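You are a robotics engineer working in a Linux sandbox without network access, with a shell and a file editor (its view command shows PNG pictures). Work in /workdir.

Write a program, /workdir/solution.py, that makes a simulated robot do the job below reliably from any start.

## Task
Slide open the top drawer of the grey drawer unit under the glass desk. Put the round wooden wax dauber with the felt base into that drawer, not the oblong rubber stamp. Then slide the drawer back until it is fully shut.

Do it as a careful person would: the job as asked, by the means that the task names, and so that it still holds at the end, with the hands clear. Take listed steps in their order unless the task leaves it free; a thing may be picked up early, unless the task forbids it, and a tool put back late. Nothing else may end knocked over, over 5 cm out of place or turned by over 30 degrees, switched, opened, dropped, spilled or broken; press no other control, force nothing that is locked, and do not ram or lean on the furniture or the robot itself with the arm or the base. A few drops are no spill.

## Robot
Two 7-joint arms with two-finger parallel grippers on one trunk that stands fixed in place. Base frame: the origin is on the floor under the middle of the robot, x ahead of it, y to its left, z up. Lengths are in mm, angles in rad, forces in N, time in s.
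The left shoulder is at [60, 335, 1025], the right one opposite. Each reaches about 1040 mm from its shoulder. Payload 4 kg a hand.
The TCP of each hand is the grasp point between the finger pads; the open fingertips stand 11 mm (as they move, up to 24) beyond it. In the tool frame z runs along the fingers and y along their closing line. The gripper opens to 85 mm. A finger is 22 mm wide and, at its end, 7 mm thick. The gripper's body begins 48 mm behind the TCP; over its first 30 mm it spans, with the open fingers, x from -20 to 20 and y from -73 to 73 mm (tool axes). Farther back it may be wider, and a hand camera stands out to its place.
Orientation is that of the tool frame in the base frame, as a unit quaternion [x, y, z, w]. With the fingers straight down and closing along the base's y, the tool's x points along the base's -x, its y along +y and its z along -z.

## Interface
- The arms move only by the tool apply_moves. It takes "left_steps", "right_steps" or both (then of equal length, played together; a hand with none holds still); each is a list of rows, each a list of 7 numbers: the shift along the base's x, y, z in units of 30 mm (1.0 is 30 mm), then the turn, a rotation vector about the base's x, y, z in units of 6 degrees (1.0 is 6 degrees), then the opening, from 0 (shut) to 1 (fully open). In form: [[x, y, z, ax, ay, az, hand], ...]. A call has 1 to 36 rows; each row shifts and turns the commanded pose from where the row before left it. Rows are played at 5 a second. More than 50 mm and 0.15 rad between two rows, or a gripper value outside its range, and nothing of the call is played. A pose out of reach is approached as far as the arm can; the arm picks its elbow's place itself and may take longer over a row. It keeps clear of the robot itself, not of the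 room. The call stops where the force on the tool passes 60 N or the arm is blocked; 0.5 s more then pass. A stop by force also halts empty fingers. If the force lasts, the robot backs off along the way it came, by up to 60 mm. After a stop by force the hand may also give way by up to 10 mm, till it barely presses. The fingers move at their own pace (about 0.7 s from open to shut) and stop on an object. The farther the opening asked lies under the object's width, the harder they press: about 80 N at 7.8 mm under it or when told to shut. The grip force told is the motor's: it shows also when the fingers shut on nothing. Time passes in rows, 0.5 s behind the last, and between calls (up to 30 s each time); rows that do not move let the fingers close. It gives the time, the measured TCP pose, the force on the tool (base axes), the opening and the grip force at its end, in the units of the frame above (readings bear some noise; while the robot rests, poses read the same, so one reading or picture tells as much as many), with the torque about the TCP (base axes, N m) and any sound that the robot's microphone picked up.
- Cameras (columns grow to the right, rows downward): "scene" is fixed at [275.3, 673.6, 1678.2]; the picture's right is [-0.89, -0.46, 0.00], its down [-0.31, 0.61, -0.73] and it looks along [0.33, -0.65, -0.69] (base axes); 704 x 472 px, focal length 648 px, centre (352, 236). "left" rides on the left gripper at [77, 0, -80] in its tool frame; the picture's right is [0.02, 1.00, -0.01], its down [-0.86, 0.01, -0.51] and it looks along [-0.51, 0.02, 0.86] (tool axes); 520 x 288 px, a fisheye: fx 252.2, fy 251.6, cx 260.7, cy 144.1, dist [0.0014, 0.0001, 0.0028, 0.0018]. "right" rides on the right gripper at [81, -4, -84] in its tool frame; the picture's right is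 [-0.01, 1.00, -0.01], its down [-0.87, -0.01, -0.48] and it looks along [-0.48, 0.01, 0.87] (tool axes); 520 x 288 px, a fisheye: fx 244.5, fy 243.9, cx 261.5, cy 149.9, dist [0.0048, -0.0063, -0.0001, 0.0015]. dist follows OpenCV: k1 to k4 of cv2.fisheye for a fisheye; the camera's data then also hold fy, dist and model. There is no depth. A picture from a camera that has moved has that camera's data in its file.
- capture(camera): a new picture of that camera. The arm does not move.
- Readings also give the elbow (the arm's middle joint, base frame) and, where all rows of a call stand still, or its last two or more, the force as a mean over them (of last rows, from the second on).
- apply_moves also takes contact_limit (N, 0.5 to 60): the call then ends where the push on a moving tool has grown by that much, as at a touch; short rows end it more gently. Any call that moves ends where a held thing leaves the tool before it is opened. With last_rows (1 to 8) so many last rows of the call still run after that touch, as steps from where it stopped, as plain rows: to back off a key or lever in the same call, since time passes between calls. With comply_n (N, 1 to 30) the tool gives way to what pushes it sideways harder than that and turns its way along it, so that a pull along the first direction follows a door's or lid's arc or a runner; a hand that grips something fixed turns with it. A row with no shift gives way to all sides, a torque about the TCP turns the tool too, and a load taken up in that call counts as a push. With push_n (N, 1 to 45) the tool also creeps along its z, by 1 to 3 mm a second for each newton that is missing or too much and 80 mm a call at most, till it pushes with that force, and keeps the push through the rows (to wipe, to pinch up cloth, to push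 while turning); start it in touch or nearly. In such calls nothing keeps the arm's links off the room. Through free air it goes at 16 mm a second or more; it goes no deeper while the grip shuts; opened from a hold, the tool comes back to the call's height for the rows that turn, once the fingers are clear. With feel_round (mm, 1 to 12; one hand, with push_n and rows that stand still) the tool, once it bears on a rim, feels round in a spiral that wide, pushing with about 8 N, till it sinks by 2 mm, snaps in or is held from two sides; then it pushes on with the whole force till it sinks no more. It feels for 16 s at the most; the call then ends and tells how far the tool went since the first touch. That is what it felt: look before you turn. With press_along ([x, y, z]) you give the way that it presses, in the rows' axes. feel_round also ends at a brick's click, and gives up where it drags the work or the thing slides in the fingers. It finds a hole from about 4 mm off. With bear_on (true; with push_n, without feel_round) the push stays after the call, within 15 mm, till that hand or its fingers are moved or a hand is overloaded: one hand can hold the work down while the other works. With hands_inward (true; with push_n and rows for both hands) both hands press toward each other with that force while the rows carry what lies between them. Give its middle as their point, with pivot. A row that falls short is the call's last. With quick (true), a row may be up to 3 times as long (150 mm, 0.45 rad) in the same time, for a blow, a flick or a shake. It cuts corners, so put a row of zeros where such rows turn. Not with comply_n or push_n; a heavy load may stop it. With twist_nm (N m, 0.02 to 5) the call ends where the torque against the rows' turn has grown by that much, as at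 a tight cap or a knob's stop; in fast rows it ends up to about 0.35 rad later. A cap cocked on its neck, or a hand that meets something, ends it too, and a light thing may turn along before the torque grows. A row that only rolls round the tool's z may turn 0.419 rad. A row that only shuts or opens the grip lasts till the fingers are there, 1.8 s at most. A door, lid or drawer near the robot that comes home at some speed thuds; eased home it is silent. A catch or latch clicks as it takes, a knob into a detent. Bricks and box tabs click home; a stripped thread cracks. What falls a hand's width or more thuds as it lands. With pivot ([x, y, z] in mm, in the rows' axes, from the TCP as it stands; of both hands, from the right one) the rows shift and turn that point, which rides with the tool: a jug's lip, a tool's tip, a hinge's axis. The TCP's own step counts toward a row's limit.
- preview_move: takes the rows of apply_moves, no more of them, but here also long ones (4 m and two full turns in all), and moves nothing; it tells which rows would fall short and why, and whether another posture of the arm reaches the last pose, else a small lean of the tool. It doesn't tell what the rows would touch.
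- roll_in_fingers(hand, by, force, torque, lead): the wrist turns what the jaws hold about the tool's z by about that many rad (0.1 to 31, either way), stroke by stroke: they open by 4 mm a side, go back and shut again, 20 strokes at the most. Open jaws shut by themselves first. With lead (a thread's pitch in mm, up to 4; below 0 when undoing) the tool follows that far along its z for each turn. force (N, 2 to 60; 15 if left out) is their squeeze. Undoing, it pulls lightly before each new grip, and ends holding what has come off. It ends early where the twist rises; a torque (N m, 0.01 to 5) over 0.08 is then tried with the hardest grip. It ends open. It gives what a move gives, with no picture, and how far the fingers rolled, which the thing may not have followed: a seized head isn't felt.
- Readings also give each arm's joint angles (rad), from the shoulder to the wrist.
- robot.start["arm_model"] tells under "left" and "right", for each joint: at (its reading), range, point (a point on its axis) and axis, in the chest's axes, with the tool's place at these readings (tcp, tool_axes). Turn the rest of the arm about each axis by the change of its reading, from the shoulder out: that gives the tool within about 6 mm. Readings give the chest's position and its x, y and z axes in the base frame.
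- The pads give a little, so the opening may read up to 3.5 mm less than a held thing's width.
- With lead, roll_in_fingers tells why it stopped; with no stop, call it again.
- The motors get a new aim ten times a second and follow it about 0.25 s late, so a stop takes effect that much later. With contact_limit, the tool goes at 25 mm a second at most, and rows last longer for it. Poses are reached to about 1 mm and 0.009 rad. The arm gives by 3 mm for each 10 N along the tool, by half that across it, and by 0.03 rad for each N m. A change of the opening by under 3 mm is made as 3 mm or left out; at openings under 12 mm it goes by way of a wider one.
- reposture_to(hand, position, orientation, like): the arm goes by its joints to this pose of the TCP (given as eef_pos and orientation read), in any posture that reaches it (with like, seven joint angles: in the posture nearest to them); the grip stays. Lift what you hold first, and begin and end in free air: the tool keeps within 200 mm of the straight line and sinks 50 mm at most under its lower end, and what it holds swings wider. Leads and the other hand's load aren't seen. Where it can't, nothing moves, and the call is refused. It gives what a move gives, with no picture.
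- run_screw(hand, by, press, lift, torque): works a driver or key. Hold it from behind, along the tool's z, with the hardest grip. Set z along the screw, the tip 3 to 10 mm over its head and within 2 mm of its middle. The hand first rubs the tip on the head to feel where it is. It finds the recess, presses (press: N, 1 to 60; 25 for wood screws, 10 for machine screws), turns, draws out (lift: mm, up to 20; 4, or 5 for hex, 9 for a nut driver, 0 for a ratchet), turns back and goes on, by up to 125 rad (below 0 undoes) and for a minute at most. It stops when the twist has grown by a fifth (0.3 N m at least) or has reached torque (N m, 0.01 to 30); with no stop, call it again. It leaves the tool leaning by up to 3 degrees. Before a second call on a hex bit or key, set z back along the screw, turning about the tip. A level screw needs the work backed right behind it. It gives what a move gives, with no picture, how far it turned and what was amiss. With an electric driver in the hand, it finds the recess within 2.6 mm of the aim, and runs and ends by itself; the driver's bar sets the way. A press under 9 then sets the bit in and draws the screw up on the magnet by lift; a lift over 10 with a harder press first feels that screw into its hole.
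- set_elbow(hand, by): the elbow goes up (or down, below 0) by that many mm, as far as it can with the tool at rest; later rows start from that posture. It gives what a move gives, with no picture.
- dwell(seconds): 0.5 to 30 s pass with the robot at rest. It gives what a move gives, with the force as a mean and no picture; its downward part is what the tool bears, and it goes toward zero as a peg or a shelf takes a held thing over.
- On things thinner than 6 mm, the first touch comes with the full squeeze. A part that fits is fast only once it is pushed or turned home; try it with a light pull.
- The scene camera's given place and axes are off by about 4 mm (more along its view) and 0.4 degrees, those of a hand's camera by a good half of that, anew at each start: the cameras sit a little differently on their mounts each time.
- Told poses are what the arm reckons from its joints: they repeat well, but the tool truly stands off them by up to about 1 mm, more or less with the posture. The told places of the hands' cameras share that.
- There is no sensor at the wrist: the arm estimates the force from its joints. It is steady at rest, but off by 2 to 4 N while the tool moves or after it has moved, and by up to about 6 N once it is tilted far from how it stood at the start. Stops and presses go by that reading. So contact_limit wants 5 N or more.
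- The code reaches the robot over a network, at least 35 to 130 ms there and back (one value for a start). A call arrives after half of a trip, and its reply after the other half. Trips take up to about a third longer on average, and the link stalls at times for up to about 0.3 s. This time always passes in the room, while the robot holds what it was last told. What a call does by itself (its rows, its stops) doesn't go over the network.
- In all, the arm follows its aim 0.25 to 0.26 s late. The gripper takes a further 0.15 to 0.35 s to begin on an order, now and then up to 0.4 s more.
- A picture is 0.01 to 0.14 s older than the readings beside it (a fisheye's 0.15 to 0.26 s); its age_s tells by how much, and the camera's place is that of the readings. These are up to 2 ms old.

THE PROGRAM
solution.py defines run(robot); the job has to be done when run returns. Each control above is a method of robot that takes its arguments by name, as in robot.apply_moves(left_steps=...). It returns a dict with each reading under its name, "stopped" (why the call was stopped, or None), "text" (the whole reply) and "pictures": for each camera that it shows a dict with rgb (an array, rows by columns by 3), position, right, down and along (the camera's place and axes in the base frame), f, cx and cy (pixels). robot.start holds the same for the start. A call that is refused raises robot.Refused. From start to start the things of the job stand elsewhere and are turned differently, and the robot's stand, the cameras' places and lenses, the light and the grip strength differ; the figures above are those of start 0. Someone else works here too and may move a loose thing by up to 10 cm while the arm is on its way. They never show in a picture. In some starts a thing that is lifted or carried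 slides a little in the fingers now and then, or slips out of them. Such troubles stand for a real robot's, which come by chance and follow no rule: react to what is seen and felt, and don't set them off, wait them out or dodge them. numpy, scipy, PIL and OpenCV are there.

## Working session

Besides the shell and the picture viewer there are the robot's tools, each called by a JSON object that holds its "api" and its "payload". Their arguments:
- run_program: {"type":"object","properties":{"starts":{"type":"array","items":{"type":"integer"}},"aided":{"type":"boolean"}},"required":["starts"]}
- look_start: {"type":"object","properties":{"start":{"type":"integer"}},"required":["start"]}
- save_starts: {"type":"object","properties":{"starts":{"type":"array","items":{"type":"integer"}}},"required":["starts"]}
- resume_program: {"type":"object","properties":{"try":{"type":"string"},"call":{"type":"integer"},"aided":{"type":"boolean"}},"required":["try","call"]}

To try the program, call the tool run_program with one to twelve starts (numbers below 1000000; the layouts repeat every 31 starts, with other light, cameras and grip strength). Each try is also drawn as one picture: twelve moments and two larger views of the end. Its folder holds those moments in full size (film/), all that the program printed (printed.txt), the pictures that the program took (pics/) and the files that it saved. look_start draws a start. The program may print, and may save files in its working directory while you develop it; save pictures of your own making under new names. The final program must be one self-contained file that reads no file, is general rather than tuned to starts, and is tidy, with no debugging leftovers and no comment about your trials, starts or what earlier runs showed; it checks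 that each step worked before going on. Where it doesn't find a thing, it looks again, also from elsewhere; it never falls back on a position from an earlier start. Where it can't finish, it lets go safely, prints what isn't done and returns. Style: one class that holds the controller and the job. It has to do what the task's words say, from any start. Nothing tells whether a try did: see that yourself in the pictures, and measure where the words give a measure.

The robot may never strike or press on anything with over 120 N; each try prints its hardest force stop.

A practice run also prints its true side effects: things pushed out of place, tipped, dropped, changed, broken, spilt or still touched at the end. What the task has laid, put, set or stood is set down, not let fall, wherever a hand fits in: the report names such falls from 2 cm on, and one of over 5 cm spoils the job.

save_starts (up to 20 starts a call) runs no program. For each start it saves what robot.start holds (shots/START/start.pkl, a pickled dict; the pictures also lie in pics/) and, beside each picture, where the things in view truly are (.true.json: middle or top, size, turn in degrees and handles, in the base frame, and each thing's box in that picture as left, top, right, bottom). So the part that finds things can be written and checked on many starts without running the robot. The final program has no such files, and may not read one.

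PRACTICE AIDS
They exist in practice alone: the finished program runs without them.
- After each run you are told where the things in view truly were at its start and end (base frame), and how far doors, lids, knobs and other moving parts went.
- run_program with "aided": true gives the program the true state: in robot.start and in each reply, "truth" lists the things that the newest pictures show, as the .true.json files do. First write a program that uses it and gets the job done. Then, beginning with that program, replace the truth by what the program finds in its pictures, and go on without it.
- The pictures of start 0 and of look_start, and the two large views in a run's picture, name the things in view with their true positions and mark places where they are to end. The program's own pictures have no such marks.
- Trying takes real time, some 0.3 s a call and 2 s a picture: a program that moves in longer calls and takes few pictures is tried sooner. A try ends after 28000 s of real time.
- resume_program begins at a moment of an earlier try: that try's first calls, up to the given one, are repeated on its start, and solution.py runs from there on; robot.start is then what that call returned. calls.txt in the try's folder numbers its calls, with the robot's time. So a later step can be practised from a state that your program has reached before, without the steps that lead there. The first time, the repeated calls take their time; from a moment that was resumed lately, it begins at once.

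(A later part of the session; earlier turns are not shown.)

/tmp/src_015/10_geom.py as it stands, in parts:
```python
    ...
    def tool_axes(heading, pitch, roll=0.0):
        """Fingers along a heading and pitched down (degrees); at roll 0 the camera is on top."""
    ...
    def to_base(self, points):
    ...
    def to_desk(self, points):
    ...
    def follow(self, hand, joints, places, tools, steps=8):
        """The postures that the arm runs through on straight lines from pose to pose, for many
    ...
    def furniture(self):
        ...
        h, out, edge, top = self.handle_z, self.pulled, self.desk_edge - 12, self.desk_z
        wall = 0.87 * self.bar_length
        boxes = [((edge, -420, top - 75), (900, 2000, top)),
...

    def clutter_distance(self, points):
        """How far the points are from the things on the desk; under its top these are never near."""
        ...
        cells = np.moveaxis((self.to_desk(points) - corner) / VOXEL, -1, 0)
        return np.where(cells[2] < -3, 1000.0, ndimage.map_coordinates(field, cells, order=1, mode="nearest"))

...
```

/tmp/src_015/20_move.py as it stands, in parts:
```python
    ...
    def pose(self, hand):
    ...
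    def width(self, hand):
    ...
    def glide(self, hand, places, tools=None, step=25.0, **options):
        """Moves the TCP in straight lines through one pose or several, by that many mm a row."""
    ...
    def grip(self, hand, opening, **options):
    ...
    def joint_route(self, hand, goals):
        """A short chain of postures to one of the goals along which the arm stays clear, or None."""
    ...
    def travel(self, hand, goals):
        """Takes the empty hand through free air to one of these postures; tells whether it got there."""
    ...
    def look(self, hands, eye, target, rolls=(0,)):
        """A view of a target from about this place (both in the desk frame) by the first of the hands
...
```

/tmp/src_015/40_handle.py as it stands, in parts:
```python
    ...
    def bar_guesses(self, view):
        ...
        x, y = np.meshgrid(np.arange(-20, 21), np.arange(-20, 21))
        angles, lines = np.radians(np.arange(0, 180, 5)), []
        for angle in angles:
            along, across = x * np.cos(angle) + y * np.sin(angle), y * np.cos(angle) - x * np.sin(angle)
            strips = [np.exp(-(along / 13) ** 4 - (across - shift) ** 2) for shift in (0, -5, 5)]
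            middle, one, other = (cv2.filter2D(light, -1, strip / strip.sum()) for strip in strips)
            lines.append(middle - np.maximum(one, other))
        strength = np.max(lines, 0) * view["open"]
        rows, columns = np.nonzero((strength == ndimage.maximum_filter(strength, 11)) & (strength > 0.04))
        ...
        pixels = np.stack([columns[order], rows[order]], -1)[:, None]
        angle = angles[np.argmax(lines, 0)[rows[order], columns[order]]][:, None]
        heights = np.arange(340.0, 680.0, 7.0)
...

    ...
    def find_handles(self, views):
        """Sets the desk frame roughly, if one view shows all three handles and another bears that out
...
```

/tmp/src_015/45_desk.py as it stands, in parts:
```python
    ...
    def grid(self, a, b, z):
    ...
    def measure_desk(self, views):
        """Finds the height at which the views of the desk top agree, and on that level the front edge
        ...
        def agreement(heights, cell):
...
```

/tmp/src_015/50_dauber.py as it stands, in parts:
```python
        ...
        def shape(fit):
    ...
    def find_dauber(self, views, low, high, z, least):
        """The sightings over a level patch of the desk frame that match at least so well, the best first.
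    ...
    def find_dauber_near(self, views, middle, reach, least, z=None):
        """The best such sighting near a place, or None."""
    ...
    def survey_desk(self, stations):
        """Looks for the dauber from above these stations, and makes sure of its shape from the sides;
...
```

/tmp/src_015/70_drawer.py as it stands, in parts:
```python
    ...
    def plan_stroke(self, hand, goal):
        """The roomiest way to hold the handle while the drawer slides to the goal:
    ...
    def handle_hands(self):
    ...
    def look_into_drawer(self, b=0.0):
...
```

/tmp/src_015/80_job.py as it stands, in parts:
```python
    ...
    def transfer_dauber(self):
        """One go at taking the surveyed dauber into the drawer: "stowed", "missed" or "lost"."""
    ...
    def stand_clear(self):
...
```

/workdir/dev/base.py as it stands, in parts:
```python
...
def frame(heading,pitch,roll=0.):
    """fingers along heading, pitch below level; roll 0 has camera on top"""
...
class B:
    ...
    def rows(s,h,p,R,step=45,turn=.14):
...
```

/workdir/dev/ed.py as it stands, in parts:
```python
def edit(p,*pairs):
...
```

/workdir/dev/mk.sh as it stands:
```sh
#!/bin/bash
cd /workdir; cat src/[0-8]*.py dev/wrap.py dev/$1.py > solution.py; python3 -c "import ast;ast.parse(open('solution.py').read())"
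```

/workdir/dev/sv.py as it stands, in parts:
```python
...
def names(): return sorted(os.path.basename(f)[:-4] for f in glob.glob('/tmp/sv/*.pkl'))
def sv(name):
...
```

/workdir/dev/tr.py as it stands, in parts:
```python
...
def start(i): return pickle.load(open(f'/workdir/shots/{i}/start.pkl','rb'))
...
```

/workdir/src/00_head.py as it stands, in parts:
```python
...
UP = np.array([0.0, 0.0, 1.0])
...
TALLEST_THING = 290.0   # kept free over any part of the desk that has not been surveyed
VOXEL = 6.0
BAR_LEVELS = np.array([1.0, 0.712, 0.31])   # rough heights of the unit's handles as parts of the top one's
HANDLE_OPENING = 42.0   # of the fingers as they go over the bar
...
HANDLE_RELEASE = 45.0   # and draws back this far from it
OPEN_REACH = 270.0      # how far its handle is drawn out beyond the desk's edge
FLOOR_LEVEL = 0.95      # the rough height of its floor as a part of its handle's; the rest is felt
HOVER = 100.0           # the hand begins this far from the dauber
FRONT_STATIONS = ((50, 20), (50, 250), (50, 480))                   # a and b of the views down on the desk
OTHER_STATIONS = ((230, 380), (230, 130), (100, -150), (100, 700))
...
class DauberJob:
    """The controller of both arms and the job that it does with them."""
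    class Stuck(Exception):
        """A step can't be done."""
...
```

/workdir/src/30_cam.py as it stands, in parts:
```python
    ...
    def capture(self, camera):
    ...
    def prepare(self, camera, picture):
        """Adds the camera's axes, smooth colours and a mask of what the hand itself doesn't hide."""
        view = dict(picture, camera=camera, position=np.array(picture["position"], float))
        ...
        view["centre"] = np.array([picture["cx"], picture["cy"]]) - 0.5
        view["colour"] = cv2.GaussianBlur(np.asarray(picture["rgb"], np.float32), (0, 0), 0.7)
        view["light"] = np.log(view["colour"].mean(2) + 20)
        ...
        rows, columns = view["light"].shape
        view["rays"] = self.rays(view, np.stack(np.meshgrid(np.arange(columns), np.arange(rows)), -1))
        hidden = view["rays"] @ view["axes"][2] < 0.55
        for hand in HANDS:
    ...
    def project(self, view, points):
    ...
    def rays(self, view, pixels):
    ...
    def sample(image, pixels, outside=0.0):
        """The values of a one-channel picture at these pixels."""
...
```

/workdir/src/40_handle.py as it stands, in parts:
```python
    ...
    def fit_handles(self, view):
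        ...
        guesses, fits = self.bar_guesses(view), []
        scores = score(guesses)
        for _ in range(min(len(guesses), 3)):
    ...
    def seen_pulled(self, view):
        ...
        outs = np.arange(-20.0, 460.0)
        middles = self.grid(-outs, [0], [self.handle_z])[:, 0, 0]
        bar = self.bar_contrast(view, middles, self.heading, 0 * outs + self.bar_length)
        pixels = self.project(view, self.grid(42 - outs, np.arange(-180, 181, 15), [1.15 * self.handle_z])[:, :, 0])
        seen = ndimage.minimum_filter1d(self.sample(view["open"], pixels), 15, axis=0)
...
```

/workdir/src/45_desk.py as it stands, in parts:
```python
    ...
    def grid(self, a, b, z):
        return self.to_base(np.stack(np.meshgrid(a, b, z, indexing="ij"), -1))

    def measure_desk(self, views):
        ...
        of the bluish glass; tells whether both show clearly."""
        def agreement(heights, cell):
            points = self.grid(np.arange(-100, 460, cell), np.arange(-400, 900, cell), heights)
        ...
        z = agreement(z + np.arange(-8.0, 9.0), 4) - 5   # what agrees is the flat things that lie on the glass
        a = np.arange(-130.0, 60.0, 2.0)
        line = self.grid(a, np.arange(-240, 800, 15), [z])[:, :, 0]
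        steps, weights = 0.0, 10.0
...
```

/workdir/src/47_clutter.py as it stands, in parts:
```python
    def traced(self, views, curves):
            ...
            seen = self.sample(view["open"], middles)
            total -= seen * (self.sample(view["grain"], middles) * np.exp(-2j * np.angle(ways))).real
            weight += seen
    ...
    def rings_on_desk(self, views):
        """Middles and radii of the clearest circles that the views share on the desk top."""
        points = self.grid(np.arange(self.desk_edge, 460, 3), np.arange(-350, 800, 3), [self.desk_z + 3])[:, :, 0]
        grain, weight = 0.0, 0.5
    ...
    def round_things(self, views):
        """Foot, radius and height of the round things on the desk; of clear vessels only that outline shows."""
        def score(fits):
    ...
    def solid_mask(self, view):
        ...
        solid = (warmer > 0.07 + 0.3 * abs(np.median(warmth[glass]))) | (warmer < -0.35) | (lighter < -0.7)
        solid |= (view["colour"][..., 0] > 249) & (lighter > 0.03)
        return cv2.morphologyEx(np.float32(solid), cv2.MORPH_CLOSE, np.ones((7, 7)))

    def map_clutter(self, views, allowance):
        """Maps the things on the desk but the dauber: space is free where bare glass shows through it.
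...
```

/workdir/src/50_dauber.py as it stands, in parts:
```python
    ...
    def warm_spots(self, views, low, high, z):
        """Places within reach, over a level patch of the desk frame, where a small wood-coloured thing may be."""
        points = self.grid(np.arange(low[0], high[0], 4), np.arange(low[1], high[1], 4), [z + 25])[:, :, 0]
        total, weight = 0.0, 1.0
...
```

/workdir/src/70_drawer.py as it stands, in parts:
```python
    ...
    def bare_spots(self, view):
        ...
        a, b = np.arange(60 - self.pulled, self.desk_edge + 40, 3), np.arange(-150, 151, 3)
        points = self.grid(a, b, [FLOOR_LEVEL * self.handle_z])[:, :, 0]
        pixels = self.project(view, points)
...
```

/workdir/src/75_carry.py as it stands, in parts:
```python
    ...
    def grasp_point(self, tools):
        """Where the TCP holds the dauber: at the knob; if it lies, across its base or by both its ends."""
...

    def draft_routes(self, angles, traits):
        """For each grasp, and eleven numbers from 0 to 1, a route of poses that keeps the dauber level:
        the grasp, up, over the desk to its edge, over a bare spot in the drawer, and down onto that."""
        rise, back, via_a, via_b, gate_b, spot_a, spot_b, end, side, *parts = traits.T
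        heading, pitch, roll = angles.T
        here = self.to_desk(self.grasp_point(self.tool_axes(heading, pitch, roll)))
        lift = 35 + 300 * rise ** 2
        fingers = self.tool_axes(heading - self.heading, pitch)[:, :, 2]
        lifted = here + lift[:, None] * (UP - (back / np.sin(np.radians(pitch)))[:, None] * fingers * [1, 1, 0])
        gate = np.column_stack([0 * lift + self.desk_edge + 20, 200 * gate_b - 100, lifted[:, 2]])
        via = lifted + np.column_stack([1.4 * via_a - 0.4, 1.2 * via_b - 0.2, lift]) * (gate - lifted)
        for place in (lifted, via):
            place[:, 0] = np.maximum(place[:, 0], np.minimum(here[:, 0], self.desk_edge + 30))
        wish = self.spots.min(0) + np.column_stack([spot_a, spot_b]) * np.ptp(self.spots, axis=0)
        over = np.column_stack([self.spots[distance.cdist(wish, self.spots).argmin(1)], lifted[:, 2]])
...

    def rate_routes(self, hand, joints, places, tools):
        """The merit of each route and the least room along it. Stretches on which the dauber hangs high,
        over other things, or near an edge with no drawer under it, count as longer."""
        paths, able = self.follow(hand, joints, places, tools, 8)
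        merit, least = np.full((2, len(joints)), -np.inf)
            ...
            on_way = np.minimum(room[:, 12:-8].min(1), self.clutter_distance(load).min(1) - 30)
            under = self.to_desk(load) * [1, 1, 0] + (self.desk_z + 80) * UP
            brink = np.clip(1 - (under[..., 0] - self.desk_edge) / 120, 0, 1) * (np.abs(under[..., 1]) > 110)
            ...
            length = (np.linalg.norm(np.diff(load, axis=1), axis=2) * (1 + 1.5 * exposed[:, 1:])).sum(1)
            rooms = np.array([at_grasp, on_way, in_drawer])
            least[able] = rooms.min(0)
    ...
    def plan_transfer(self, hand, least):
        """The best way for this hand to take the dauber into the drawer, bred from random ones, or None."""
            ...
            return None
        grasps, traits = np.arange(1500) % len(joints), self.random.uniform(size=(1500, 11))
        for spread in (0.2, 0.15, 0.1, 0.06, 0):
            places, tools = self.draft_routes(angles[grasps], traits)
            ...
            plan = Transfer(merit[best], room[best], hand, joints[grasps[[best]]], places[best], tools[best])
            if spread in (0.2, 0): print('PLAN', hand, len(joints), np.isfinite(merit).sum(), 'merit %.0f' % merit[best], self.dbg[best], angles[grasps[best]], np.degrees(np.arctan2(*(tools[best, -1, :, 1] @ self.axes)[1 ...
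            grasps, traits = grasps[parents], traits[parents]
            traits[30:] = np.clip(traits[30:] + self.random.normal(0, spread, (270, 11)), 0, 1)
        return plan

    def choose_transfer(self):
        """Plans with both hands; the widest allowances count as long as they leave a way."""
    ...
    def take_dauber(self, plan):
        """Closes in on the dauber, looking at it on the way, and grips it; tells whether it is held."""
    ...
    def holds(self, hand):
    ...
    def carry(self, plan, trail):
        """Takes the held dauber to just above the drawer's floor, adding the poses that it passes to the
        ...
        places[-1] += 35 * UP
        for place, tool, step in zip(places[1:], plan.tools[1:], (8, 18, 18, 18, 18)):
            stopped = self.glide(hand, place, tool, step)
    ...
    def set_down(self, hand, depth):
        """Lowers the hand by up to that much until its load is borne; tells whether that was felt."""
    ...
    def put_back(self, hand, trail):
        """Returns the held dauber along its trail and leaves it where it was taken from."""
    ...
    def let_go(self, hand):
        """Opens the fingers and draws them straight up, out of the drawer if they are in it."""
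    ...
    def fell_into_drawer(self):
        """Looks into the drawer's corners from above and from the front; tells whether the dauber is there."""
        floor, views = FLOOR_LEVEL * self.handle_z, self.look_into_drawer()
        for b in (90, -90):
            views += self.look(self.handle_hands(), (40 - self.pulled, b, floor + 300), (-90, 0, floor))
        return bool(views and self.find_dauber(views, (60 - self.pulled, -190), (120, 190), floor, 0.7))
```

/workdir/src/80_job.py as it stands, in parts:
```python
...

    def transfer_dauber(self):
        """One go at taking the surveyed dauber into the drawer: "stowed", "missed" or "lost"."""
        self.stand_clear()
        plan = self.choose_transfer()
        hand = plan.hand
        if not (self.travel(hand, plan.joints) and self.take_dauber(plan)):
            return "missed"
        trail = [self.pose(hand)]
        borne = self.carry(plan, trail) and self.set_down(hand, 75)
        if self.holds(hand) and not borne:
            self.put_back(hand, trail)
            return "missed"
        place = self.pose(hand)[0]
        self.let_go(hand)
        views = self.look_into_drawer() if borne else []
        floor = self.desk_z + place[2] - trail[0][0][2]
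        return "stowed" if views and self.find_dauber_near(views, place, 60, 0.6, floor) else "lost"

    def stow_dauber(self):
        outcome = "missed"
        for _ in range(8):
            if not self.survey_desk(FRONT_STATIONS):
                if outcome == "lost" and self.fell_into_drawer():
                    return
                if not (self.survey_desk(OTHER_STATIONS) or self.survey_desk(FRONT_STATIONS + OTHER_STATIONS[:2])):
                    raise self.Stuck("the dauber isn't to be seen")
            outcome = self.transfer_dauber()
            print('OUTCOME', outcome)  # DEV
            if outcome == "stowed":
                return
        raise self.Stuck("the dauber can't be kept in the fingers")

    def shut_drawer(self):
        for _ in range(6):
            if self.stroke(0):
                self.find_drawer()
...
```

View /workdir/dev/o.png

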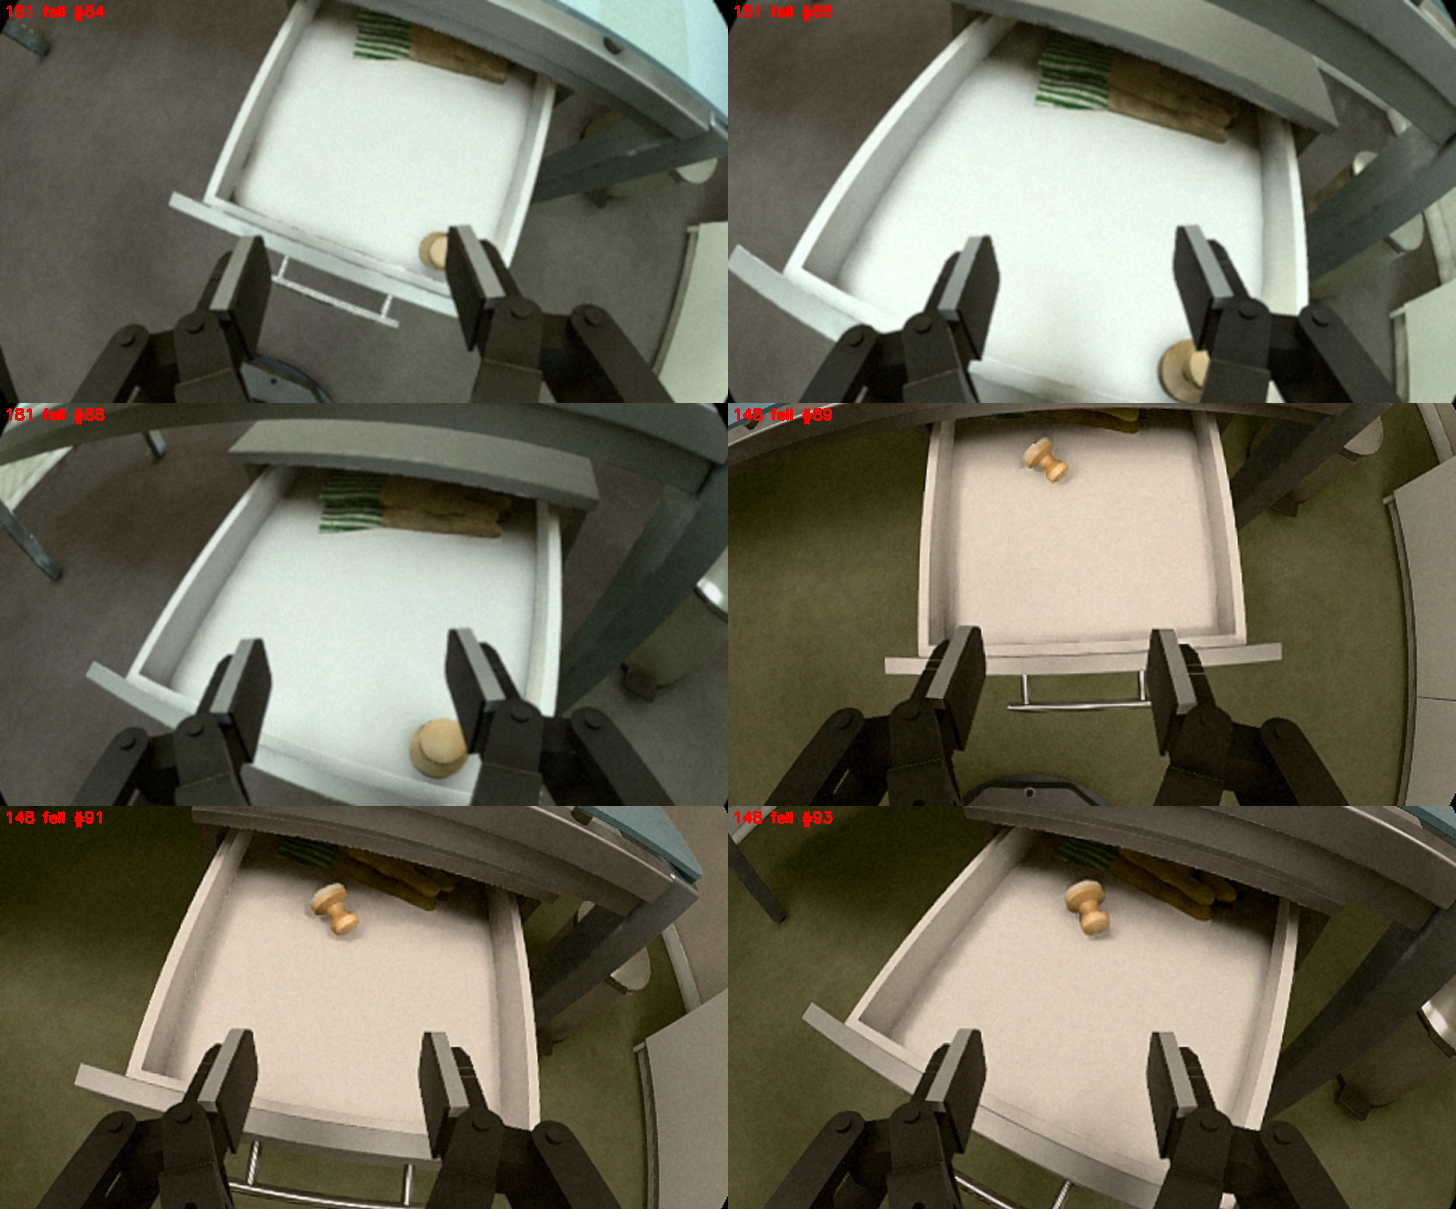

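```bash
cd /workdir/dev && cat > t_mem.py <<'E'
from sv import *
import resource,tracemalloc,io,contextlib
print('base',resource.getrusage(0).ru_maxrss//1000)
j,t=sv('015_133_0');st=start(133);k=job(st)
tracemalloc.start()
def m(name,f):
    tracemalloc.reset_peak();a=tracemalloc.get_traced_memory()[0];t0=time.time()
    with contextlib.redirect_stdout(io.StringIO()): r=f()
    c,p=tracemalloc.get_traced_memory();print(name,'peak',(p-a)>>20,'kept',(c-a)>>20,'%.1fs'%(time.time()-t0));return r
v=m('prepare',lambda:j.prepare('left',st['pictures']['left']))
m('find_handles',lambda:k.find_handles(k.overview))
m('measure_desk',lambda:j.measure_desk(j.survey))
m('find_dauber',lambda:j.find_dauber(j.survey,(j.desk_edge-10,-400),(520,950),j.desk_z,.75))
m('round',lambda:j.round_things(j.survey))
m('map',lambda:j.map_clutter(j.survey,1))
P=m('plan',lambda:j.plan_transfer('left',5))
j.clearance0=j.clearance
m('route',lambda:j.joint_route('left',P.joints+[0,1.,0,0,0,0,0]))
m('stroke',lambda:j.plan_stroke('right',0))
E
python3 t_mem.py
```

```text
base 121
prepare peak 19 kept 8 0.1s
find_handles peak 158 kept 0 5.4s
measure_desk peak 109 kept 0 2.1s
find_dauber peak 9 kept 0 8.2s
round peak 31 kept 0 1.6s
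map peak 171 kept 18 3.2s
plan peak 45 kept -1 7.2s
route peak 38 kept 0 0.6s
stroke peak 43 kept 0 1.7s
```

```bash
cd /workdir/dev && cp -r ../src /tmp/src_017 && python3 - <<'E'
from ed import edit
edit('30_cam.py',
(('''        view["colour"] = cv2''','''        view["grain"]'''),'''        colour = cv2.GaussianBlur(np.asarray(picture["rgb"], np.float32), (0, 0), 0.7)
        view["light"] = np.log(colour.mean(2) + 20)
        view["warmth"] = np.log((colour[..., 0] + 15) / (colour[..., 2] + 15))
        view["glare"] = colour[..., 0] > 249
'''),
('''        view["rays"] = self.rays(view, np.stack(np.meshgrid(np.arange(columns), np.arange(rows)), -1))
''','''        view["rays"] = np.float32(self.rays(view, np.stack(np.meshgrid(np.arange(columns), np.arange(rows)), -1)))
'''),
("Adds the camera's axes, smooth colours and a mask of what the hand itself doesn't hide.","Adds the camera's axes, maps of light, colour and edges, and a mask of what the arms don't hide."))
edit('40_handle.py',("scores = score(guesses)","scores = np.concatenate([score(some) for some in np.array_split(guesses, len(guesses) // 500 + 1)])"))
edit('45_desk.py',(('''        def agreement(heights, cell):''','''        a = np.arange(-130.0'''),'''        def agreement(height, cell):
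            points = self.grid(np.arange(-100, 460, cell), np.arange(-400, 900, cell), height)
            patterns = []
            for view in views:
                pixels = self.project(view, points)
                seen = ndimage.minimum_filter(self.sample(view["open"], pixels), 7)
                detail = ndimage.gaussian_filter(self.sample(view["warmth"], pixels), 0.8)
                patterns.append(seen * np.tanh((detail - ndimage.gaussian_filter(detail, 2)) / 0.1))
            return np.sum(np.square(np.sum(patterns, 0))) - np.sum(np.square(patterns))

        z = max(np.arange(1.3 * self.handle_z, 1.75 * self.handle_z, 6), key=lambda height: agreement(height, 7))
        z = max(z + np.arange(-8.0, 9.0), key=lambda height: agreement(height, 4))
        z -= 5   # what agrees is the flat things that lie on the glass
'''),
("self.grid(a, np.arange(-240, 800, 15), [z])[:, :, 0]","self.grid(a, np.arange(-240, 800, 15), z)"),
('''        return self.to_base(np.stack(np.meshgrid(a, b, z, indexing="ij"), -1))''','''        """A level grid of points in the base frame, given in the desk frame."""
        return self.to_base(np.stack(np.meshgrid(a, b, z, indexing="ij"), -1))[:, :, 0]'''))
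edit('40_handle.py',("self.grid(-outs, [0], [self.handle_z])[:, 0, 0]","self.grid(-outs, 0, self.handle_z)[:, 0]"),
("[1.15 * self.handle_z])[:, :, 0])","1.15 * self.handle_z))"))
edit('50_dauber.py',("[z + 25])[:, :, 0]","z + 25)"))
edit('70_drawer.py',("[FLOOR_LEVEL * self.handle_z])[:, :, 0]","FLOOR_LEVEL * self.handle_z)"))
s=open('../src/47_clutter.py').read()
s=s.replace("[self.desk_z + 3])[:, :, 0]","self.desk_z + 3)").replace('(view["colour"][..., 0] > 249) &','view["glare"] &')
s=s[:s.index('    def map_clutter')]+'''    def solid_heights(self, views, ground):
        """How high things stand on these points of the desk: space is free where bare glass shows through it."""
        masks = [(view, solid) for view, solid in zip(views, map(self.solid_mask, views)) if solid is not None]
        heights, standing = np.zeros(ground.shape[:2]), True
        for level in np.arange(3, TALLEST_THING, 12):
            seen = free = 0.0
            for view, solid in masks:
                pixels = self.project(view, ground + level * UP)
                shown = self.sample(view["open"], pixels)
                seen, free = seen + shown, free + shown * (1 - self.sample(solid, pixels))
            standing &= free < 0.3 + 0.15 * seen
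            heights += 12 * standing
        return heights

    def map_clutter(self, views, allowance):
        """Maps the distance from the things on the desk but the dauber. The allowance (up to 1) is
        for what may not show, as a bottle's cap or a jug's handle."""
        a, b = np.arange(self.desk_edge - 200, 520, VOXEL), np.arange(-450, 950, VOXEL)
        ground = self.grid(a, b, self.desk_z)

        def away(place):
            return np.linalg.norm((ground - place)[..., :2], axis=-1)

        counted = (a[:, None] > self.desk_edge + 12) & (away(self.dauber.middle) > 45)
        heights = ndimage.grey_opening(self.solid_heights(views, ground) * counted, 3)
        heights = ndimage.grey_dilation(np.minimum(heights + 42 * allowance * (heights > 60), TALLEST_THING), 3)
        for foot, radius, height in self.round_things(views):
            if np.linalg.norm((foot - self.dauber.middle)[:2]) > 30:
                handle = 50 * allowance * (radius > 46 and height > 110)
                heights = np.maximum(heights, (away(foot) < radius + 5 + handle) * (height + 3))
        self.dbg = 0 * heights, heights  # DEV
        levels = np.arange(0, TALLEST_THING + 200, VOXEL)
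        field = np.full((*heights.shape, len(levels)), FAR, np.float32)
        for top in np.unique(heights[heights > 0]):
            aside = ndimage.distance_transform_edt(heights < top) - ndimage.distance_transform_edt(heights >= top)
            aside, above = np.float32(VOXEL * aside[..., None]), np.float32(levels - top)
            gap = np.where((aside > 0) & (above > 0), np.hypot(aside, above), np.maximum(aside, above))
            field = np.minimum(field, gap)
        self.clutter = np.array([a[0], b[0], self.desk_z]), field
'''
open('../src/47_clutter.py','w').write(s)
edit('10_geom.py',("cells[2] < -3, 1000.0,","cells[2] < -3, FAR,"))
edit('00_head.py',("VOXEL = 6.0\n","VOXEL = 6.0             # of the map of the things on the desk\nFAR = 1000.0\n"))
E
grep -n 'self.grid' ../src/*.py | cut -c1-170; python3 t_mem.py
```

```text
../src/40_handle.py:146:        middles = self.grid(-outs, 0, self.handle_z)[:, 0]
../src/40_handle.py:148:        pixels = self.project(view, self.grid(42 - outs, np.arange(-180, 181, 15), 1.15 * self.handle_z))
../src/45_desk.py:11:            points = self.grid(np.arange(-100, 460, cell), np.arange(-400, 900, cell), height)
../src/45_desk.py:24:        line = self.grid(a, np.arange(-240, 800, 15), z)
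../src/47_clutter.py:27:        points = self.grid(np.arange(self.desk_edge, 460, 3), np.arange(-350, 800, 3), self.desk_z + 3)
../src/47_clutter.py:88:        ground = self.grid(a, b, self.desk_z)
../src/50_dauber.py:5:        points = self.grid(np.arange(low[0], high[0], 4), np.arange(low[1], high[1], 4), z + 25)
../src/70_drawer.py:118:        points = self.grid(a, b, FLOOR_LEVEL * self.handle_z)
base 121
prepare peak 20 kept 4 0.0s
find_handles peak 145 kept 0 4.4s
measure_desk peak 6 kept 0 1.4s
find_dauber peak 9 kept 0 7.2s
round peak 31 kept 0 1.3s
map peak 48 kept 9 2.0s
plan peak 44 kept -1 5.5s
route peak 38 kept 0 0.4s
stroke peak 43 kept 0 1.3s
```

```bash
cd /workdir/dev && python3 - <<'E'
from ed import edit
edit('40_handle.py',
("""        angles, lines = np.radians(np.arange(0, 180, 5)), []
        for angle in angles:
""","""        angles = np.radians(np.arange(0, 180, 5))
        lines = np.zeros((len(angles), *light.shape), np.float32)
        for angle, line in zip(angles, lines):
"""),
("            lines.append(middle - np.maximum(one, other))\n        strength = np.max(lines, 0)","            line += middle - np.maximum(one, other)\n        strength = lines.max(0)"),
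("angles[np.argmax(lines, 0)[rows[order], columns[order]]][:, None]","angles[lines[:, rows[order], columns[order]].argmax(0), None]"))
edit('75_carry.py',
(('''    def draft_routes''','''        wish = self.spots'''),'''    def draft_routes(self, angles, traits):
        """For each grasp, and twelve numbers from 0 to 1, a route of poses that keeps the dauber level:
        the grasp, up, over the desk to its edge, over a bare spot in the drawer, and down onto that."""
        rise, back, via_a, via_b, gate_a, gate_b, spot_a, spot_b, end, side, *parts = traits.T
        heading, pitch, roll = angles.T
        here = self.to_desk(self.grasp_point(self.tool_axes(heading, pitch, roll)))
        lift = 28 + 300 * rise ** 3
        fingers = self.tool_axes(heading - self.heading, pitch)[:, :, 2]
        lifted = here + lift[:, None] * (UP - (back / np.sin(np.radians(pitch)))[:, None] * fingers * [1, 1, 0])
        gate = np.column_stack([self.desk_edge + 30 - 120 * gate_a, 500 * gate_b - 250, lifted[:, 2]])
        via = lifted + np.column_stack([1.5 * via_a - 0.4, 1.2 * via_b - 0.2, lift]) * (gate - lifted)
'''),
(('''    def rate_routes''','''        paths, able = self.follow(hand, joints, places, tools, 8)'''),'''    def drop_risk(self, load):
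        """The rough chance that the dauber is lost for good if it falls from these places:
        past the desk's edge and the drawer, or into or onto another thing."""
        local = self.to_desk(load)
        inside, fall = local[..., 0] - self.desk_edge, np.maximum(local[..., 2] - self.dauber.middle[2], 0)
        scatter = 40 + 0.7 * fall
        over_edge = np.where(inside > 0, 0.7 * np.exp(-np.abs(inside) / scatter), 1)
        beside = (np.abs(local[..., 1]) - DRAWER_WALL * self.bar_length) / np.where(inside > -25, scatter, 25)
        over_things = self.clutter_distance(self.to_base(local * [1, 1, 0] + (self.desk_z + 80) * UP)) < 20
        return over_edge * np.clip(0.7 + 0.5 * beside, 0, 1) + 0.5 * over_things + fall / 2000

    def rate_routes(self, hand, joints, places, tools):
        """The merit of each route, by its room, its length and its risk, and the least room along it."""
'''),
(('''            under = self.to_desk(load)''','''            rooms = np.array'''),'''            length = (np.linalg.norm(np.diff(load, axis=1), axis=2) * (1 + 7 * self.drop_risk(load[:, 1:]))).sum(1)
'''),
("uniform(size=(1500, 11))","uniform(size=(1500, 12))"),
("for spread in (0.2, 0.15, 0.1, 0.06, 0):","for spread in (0.25, 0.2, 0.15, 0.12, 0.09, 0.06, 0.04, 0):"),
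("if spread in (0.2, 0): print","if spread in (0.25, 0): print"),
("spread, (270, 11)), 0, 1)\n","spread, (270, 12)), 0, 1)\n            grasps[210:] = self.random.integers(len(joints), size=90)\n"),
("zip(places[1:], plan.tools[1:], (8, 18, 18, 18, 18))","zip(places[1:], plan.tools[1:], (12, 18, 18, 18, 18))"),
(('''        floor, views = FLOOR_LEVEL * self.handle_z, self.look_into_drawer()''','''        return bool(views and'''),'''        floor, views = FLOOR_LEVEL * self.handle_z, self.look_into_drawer()
        for b, a in itertools.product((90, -90), (-90, 70 - self.pulled)):
            views += self.look(self.handle_hands(), (40 - self.pulled, b, floor + 330), (a, b / 2, floor))
'''))
edit('10_geom.py',("wall = 0.87 * self.bar_length","wall = DRAWER_WALL * self.bar_length"))
edit('00_head.py',("""OPEN_REACH = 270.0      # how far its handle is drawn out beyond the desk's edge
FLOOR_LEVEL = 0.95      # the rough height of its floor as a part of its handle's; the rest is felt
""","""OPEN_REACH = 270.0      # how far the handle is drawn out beyond the desk's edge
FLOOR_LEVEL = 0.95      # the rough height of the drawer's floor as a part of its handle's; the rest is felt
DRAWER_WALL = 0.87      # half the drawer's inner width as a part of its handle's length
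"""))
edit('80_job.py',
(('''    def transfer_dauber''','''    def shut_drawer'''),'''    def transfer_dauber(self):
        """One go at taking the surveyed dauber into the drawer: "stowed", "missed" or "lost"."""
        self.stand_clear()
        plan = self.choose_transfer()
        hand = plan.hand
        if not (self.travel(hand, plan.joints) and self.take_dauber(plan)):
            return "missed"
        trail = [self.pose(hand)]
        borne = self.carry(plan, trail) and self.set_down(hand, 75)
        if not borne:
            self.grip(hand, 0)
            if self.holds(hand):
                self.put_back(hand, trail)
                return "lost"
        place = self.pose(hand)[0]
        self.let_go(hand)
        views = self.look_into_drawer() if borne else []
        floor = self.desk_z + place[2] - trail[0][0][2]
        return "stowed" if views and self.find_dauber_near(views, place, 60, 0.6, floor) else "lost"

    def stow_dauber(self):
        outcomes = []
        while len(outcomes) < 8:
            if not self.survey_desk(FRONT_STATIONS):
                if "lost" in outcomes and self.fell_into_drawer():
                    return
                if not (self.survey_desk(OTHER_STATIONS) or self.survey_desk(FRONT_STATIONS + OTHER_STATIONS[:2])):
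                    raise self.Stuck("the dauber isn't to be seen")
            outcomes.append(self.transfer_dauber())
            print('OUTCOME', outcomes[-1])  # DEV
            if outcomes[-1] == "stowed":
                return
        raise self.Stuck("the dauber can't be kept in the fingers")

'''))
E
cat > t_risk.py <<'E'
from sv import *
import io,contextlib
from multiprocessing import Pool
def one(name):
    j,t=sv(name);n=int(name.split('_')[1]);f=io.StringIO()
    with contextlib.redirect_stdout(f): P=j.choose_transfer()
    load=np.concatenate([np.linspace(a,b,30) for a,b in zip(P.places[:-1],P.places[1:])])+j.dauber.middle-P.places[0]
    risk=(np.linalg.norm(np.diff(load,axis=0),axis=1)*j.drop_risk(load[1:])).sum()
    line=[l for l in f.getvalue().split('\n') if l.startswith('PLAN '+P.hand)][-1]
    D=t['top drawer unit drawer']
    return f"L{n%31} T{f.getvalue().count('TIER')} risk {risk:.0f} edge {j.desk_edge:.0f} wall {DRAWER_WALL*j.bar_length:.0f}/{min(D['size'][:2])/2:.0f} {line[5:]}"
if __name__=='__main__':
    by={int(n.split('_')[1])%31:n for n in names() if n.endswith('_0') and '011_64' not in n}
    with Pool(2) as p:
        for s in p.imap(one,[by[k] for k in sorted(by) if len(sys.argv)<2 or str(k) in sys.argv[1:]]): print(s,flush=True)
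E
time python3 t_risk.py | sed 's/, /,/g; s/  */ /g'
```

```text
multiprocessing.pool.RemoteTraceback: 
"""
Traceback (most recent call last):
  File "/workdir/dev/t_risk.py", line 11, in one
    return f"L{n%31} T{f.getvalue().count('TIER')} risk {risk:.0f} edge {j.desk_edge:.0f} wall {DRAWER_WALL*j.bar_length:.0f}/{min(D['size'][:2])/2:.0f} {line[5:]}"
                                                                                                                                   ~^^^^^^^^
KeyError: 'size'
"""

The above exception was the direct cause of the following exception:

Traceback (most recent call last):
  File "/workdir/dev/t_risk.py", line 15, in <module>
    for s in p.imap(one,[by[k] for k in sorted(by) if len(sys.argv)<2 or str(k) in sys.argv[1:]]): print(s,flush=True)
             ~~~~~~^^^^^^^^^^^^^^^^^^^^^^^^^^^^^^^^^^^^^^^^^^^^^^^^^^^^^^^^^^^^^^^^^^^^^^^^^^^^^^
KeyError: 'size'

real	0m8.252s
user	0m15.541s
sys	0m0.304s
```

```bash
cd /workdir/dev && sed -i "s|/{min(D\['size'\]\[:2\])/2:.0f}||" t_risk.py && python3 - <<'E'
from sv import *
for n in names():
    if n.endswith('_0') and n[:3] in ('010','014'):
        S=pickle.load(open(f'/tmp/sv/{n}.pkl','rb'));x=S['truth'].get('top drawer unit drawer inside')
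        if x: print(n,x.get('size'),round(.87*S['note']['bar_length']),end='; ')
E
echo; time python3 t_risk.py | sed 's/, /,/g; s/  */ /g'
```

```text
010_10_0 [314.0, 403.0] 145; 010_1_0 [316.0, 448.0] 142; 010_20_0 [368.0, 514.0] 167; 010_21_0 [363.0, 443.0] 166; 010_22_0 [335.0, 471.0] 151; 010_26_0 [332.0, 445.0] 148; 010_4_0 [353.0, 457.0] 163; 010_9_0 [366.0, 525.0] 161; 014_105_0 [377.0, 523.0] 173; 014_106_0 [353.0, 519.0] 160; 014_69_0 [331.0, 455.0] 151; 014_73_0 [320.0, 432.0] 144; 014_76_0 [353.0, 523.0] 158; 014_77_0 [364.0, 466.0] 170; 014_89_0 [325.0, 461.0] 149; 014_91_0 [340.0, 460.0] 153; 
L0 T1 risk 117 edge -48 wall 164 left 157 278 merit 107 [32.82 32.92 26.63 0.59] [344 47 0] -126.0 [[101,358,900],[79,362,928],[34,322,928],[-19,250,928],[-110,54,928]]
L1 T1 risk 46 edge -10 wall 137 left 160 275 merit 116 [43.78 28.13 24.68 0.47] [348 38 0] -134.0 [[213,375,773],[202,376,802],[173,360,802],[-6,30,802],[-74,12,802]]
L2 T1 risk 4 edge -46 wall 149 right 160 265 merit 144 [58.13 65.31 32.18 0.56] [ 0 47 0] -123.0 [[111,98,831],[87,97,859],[40,59,859],[-34,55,859],[-111,33,859]]
L3 T1 risk 98 edge -18 wall 156 left 160 282 merit 118 [51.64 36.92 30.57 0.46] [332 53 0] -131.0 [[110,299,743],[97,304,771],[4,198,771],[-21,181,771],[-91,48,771]]
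L4 T2 risk 202 edge -56 wall 159 left 38 279 merit -0 [ 3.63 11.18 15.59 0.35] [312 23 0] -169.0 [[165,426,880],[123,477,908],[-41,461,908],[-26,139,908],[-154,-42,908]]
L5 T1 risk 206 edge -50 wall 140 left 160 284 merit 78 [55.09 17.58 16.4 0.51] [352 56 0] -129.0 [[33,374,760],[33,374,789],[-34,294,789],[-65,250,789],[-112,36,789]]
L6 T1 risk 129 edge -36 wall 157 left 156 236 merit 96 [62.81 22.58 15.83 0.51] [324 74 180] 28.0 [[6,436,783],[5,437,812],[2,260,812],[-6,86,812],[-119,48,812]]
L7 T1 risk 55 edge -20 wall 151 left 160 275 merit 119 [53.74 26.83 33.72 0.55] [356 53 0] -131.0 [[197,412,805],[177,414,833],[-21,66,833],[-60,66,833],[-98,39,833]]
L8 T1 risk 29 edge -52 wall 159 right 147 264 merit 140 [39.47 44.82 18.4 0.77] [48 74 0] -33.0 [[-24,148,837],[-26,146,865],[-101,114,865],[-107,109,865],[-137,90,865]]
L9 T1 risk 124 edge -14 wall 167 left 157 286 merit 101 [40.48 28.39 32.69 0.58] [356 47 0] -138.0 [[236,323,872],[221,325,900],[101,298,900],[1,250,900],[-96,21,900]]
L10 T1 risk 201 edge -58 wall 142 left 155 266 merit 99 [40.21 32.17 34.33 0.45] [152 90 0] 45.0 [[-25,303,703],[-25,303,732],[-106,220,732],[-148,87,732],[-163,54,732]]
L11 T1 risk 3 edge -38 wall 144 left 152 285 merit 149 [39.17 34.33 28.79 0.61] [ 96 68 180] 153.0 [[46,70,717],[44,66,745],[-5,61,745],[-128,23,745],[-132,9,745]]
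L12 T1 risk 3 edge -18 wall 169 right 157 254 merit 148 [49.41 52.56 35.7 0.5 ] [20 68 0] -41.0 [[109,25,846],[100,20,875],[-14,54,875],[-59,55,875],[-114,63,875]]
L13 T1 risk 10 edge -18 wall 160 left 160 246 merit 123 [43.83 57.84 21.89 0.39] [344 32 0] -158.0 [[193,171,877],[153,183,905],[31,39,905],[-105,11,905],[-101,-3,905]]
L14 T1 risk 91 edge -20 wall 158 left 74 235 merit 120 [43.52 43.78 34.23 0.53] [352 74 0] -156.0 [[25,382,864],[24,382,893],[43,155,893],[-23,73,893],[-123,54,893]]
L15 T1 risk 47 edge -56 wall 170 left 133 258 merit 133 [36.94 41.68 25.27 0.7 ] [348 68 0] -143.0 [[-25,228,870],[-25,228,898],[-1,126,898],[-94,65,898],[-140,57,898]]
L16 T1 risk 3 edge -40 wall 171 right 154 276 merit 145 [60.43 67.24 28.43 0.64] [352 59 0] -135.0 [[46,44,870],[42,44,898],[-37,45,898],[-66,41,898],[-118,18,898]]
L17 T1 risk 115 edge -30 wall 147 left 149 240 merit 114 [59.53 38.27 31.38 0.59] [ 0 59 0] -43.0 [[31,388,795],[25,389,823],[16,306,823],[0,123,823],[-115,81,823]]
L18 T1 risk 23 edge -26 wall 170 right 160 277 merit 147 [59.01 65.46 34.86 0.63] [40 68 0] -42.0 [[11,173,784],[4,167,812],[13,114,812],[-48,65,812],[-122,66,812]]
L19 T1 risk 18 edge -22 wall 170 left 160 275 merit 137 [33.8 36.19 33.41 0.56] [ 0 50 0] -124.0 [[120,256,833],[112,255,861],[63,98,861],[-1,79,861],[-90,45,861]]
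L20 T1 risk 172 edge -26 wall 166 left 157 287 merit 80 [22.92 18.62 33.43 0.59] [320 44 0] -148.0 [[183,277,909],[164,290,938],[5,272,938],[-72,223,938],[-116,-12,938]]
L21 T1 risk 209 edge -62 wall 167 left 140 274 merit 85 [65.48 30.52 36.65 0.8 ] [ 8 56 0] -137.0 [[74,417,883],[54,415,916],[9,367,916],[-95,250,916],[-149,-69,916]]
L22 T1 risk 101 edge -30 wall 152 left 23 248 merit 67 [ 6.98 20.79 28.09 0.31] [340 56 0] -133.0 [[160,307,700],[159,308,817],[133,193,817],[-20,17,817],[-103,9,817]]
L23 T1 risk 29 edge -54 wall 139 left 159 285 merit 135 [35.91 35.96 27.07 0.51] [52 62 0] -143.0 [[143,167,779],[129,164,807],[75,141,807],[-96,65,807],[-141,6,807]]
L24 T1 risk 4 edge -6 wall 139 left 145 271 merit 150 [32.71 32.18 31.99 0.61] [ 28 68 180] 152.0 [[14,42,705],[1,46,738],[-7,47,738],[-8,58,738],[-101,51,738]]
L25 T1 risk 13 edge -54 wall 149 right 160 284 merit 138 [48.8 51.95 19.06 0.52] [28 56 0] -47.0 [[25,149,720],[18,145,748],[12,89,748],[-82,1,748],[-119,-45,748]]
L26 T1 risk 353 edge -40 wall 153 left 153 287 merit 39 [39.67 26.28 23.94 0.42] [352 74 180] 6.0 [[139,469,697],[134,477,734],[-32,428,734],[-125,248,734],[-143,87,734]]
L27 T1 risk 35 edge -20 wall 149 left 160 273 merit 140 [57.02 67.12 29.37 0.63] [336 62 0] -141.0 [[20,180,786],[18,181,814],[2,81,814],[-7,58,814],[-104,45,814]]
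L28 T1 risk 81 edge -32 wall 165 left 154 255 merit 114 [55.27 44.4 29. 0.62] [44 53 0] -134.0 [[37,458,768],[31,452,796],[42,108,796],[-2,35,796],[-107,15,796]]
L29 T1 risk 10 edge -24 wall 153 left 159 280 merit 139 [54.3 57.77 32.65 0.48] [332 47 0] -122.0 [[156,180,797],[156,180,825],[41,47,825],[-70,-10,825],[-90,-27,825]]
L30 T1 risk 288 edge -14 wall 145 left 160 261 merit 59 [55.56 21.2 28.82 0.54] [340 59 0] -134.0 [[140,413,704],[134,415,733],[-7,375,733],[-61,250,733],[-92,-27,733]]
real	3m1.231s
user	5m53.410s
sys	0m1.284s
```

```bash
cd /workdir && cat dev/drop.py
```

```text
_carry = DauberJob.carry
def carry(self, plan, trail):
    if not hasattr(self, 'dropped'):
        self.dropped = True; hand = plan.hand; place, tool = self.pose(hand)
        ax = self.unit(np.cross(tool[:, 1], UP)) * self.random.choice([-1, 1]) if tool[2, 2] < -0.9 else tool[:, 2] * self.random.choice([-1.5, 1.5])
        self.glide(hand, place + 60 * UP, Rotation.from_rotvec(ax * 0.9).as_matrix() @ tool, 8)
        self.grip(hand, 60); self.glide(hand, place + 80 * UP, tool, 8); self.grip(hand, 0)
        return False
    return _carry(self, plan, trail)
DauberJob.carry = carry

def run(robot):
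    r = Spy(robot); j = DauberJob(r); notes = []
    def tag(name, t=None):
        f = getattr(j, name)
        def g(*a, **k):
            old = r.tag; r.tag = t or name; print('>>', name, r.n)
            try: return f(*a, **k)
            finally:
                r.tag = old
                notes.append((name, r.n, {k: getattr(j, k) for k in ('origin', 'heading', 'handle_z', 'bar_length', 'desk_z', 'desk_edge', 'pulled', 'spots')}, j.dauber and tuple(j.dauber)))
        setattr(j, name, g)
    tag('get_bearings'); tag('survey_desk', 'survey'); tag('find_drawer', 'inside'); tag('take_dauber', 'take'); tag('carry'); tag('set_down'); tag('fell_into_drawer', 'fell'); tag('transfer_dauber', 'verify'); tag('shut_drawer')
    try: j.run()
    finally: r.save(notes=notes); print('END', r.st['t']); print(' ' * 3000)
```

```bash
cd /workdir && (cat <<'E'
_carry = DauberJob.carry
def carry(self, plan, trail):
    self.drops = getattr(self, 'drops', 0) + 1
    if self.drops <= 2 and self.to_desk(self.dauber.middle)[0] > self.desk_edge + 90:
        hand = plan.hand; place, tool = self.pose(hand)
        self.glide(hand, place + 250 * UP, tool, 15)
        self.grip(hand, self.width(hand) + 8); self.robot.dwell(seconds=4); self.grip(hand, 0)
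        now = [x for c in ('scene', hand) for x in self.robot.capture(camera=c)['truth'] if 'dauber' in x['name']]
        print('DROPPED', self.to_desk(place).round(), 'edge', self.desk_edge, now and (((now[0]['centre'] - self.pose(hand)[0]) @ self.axes).round(), now[0]['tilt']))
        return False
    return _carry(self, plan, trail)
DauberJob.carry = carry
E
cat dev/full.py) > dev/drop2.py && bash dev/mk.sh drop2
```

```text
(no output)
```

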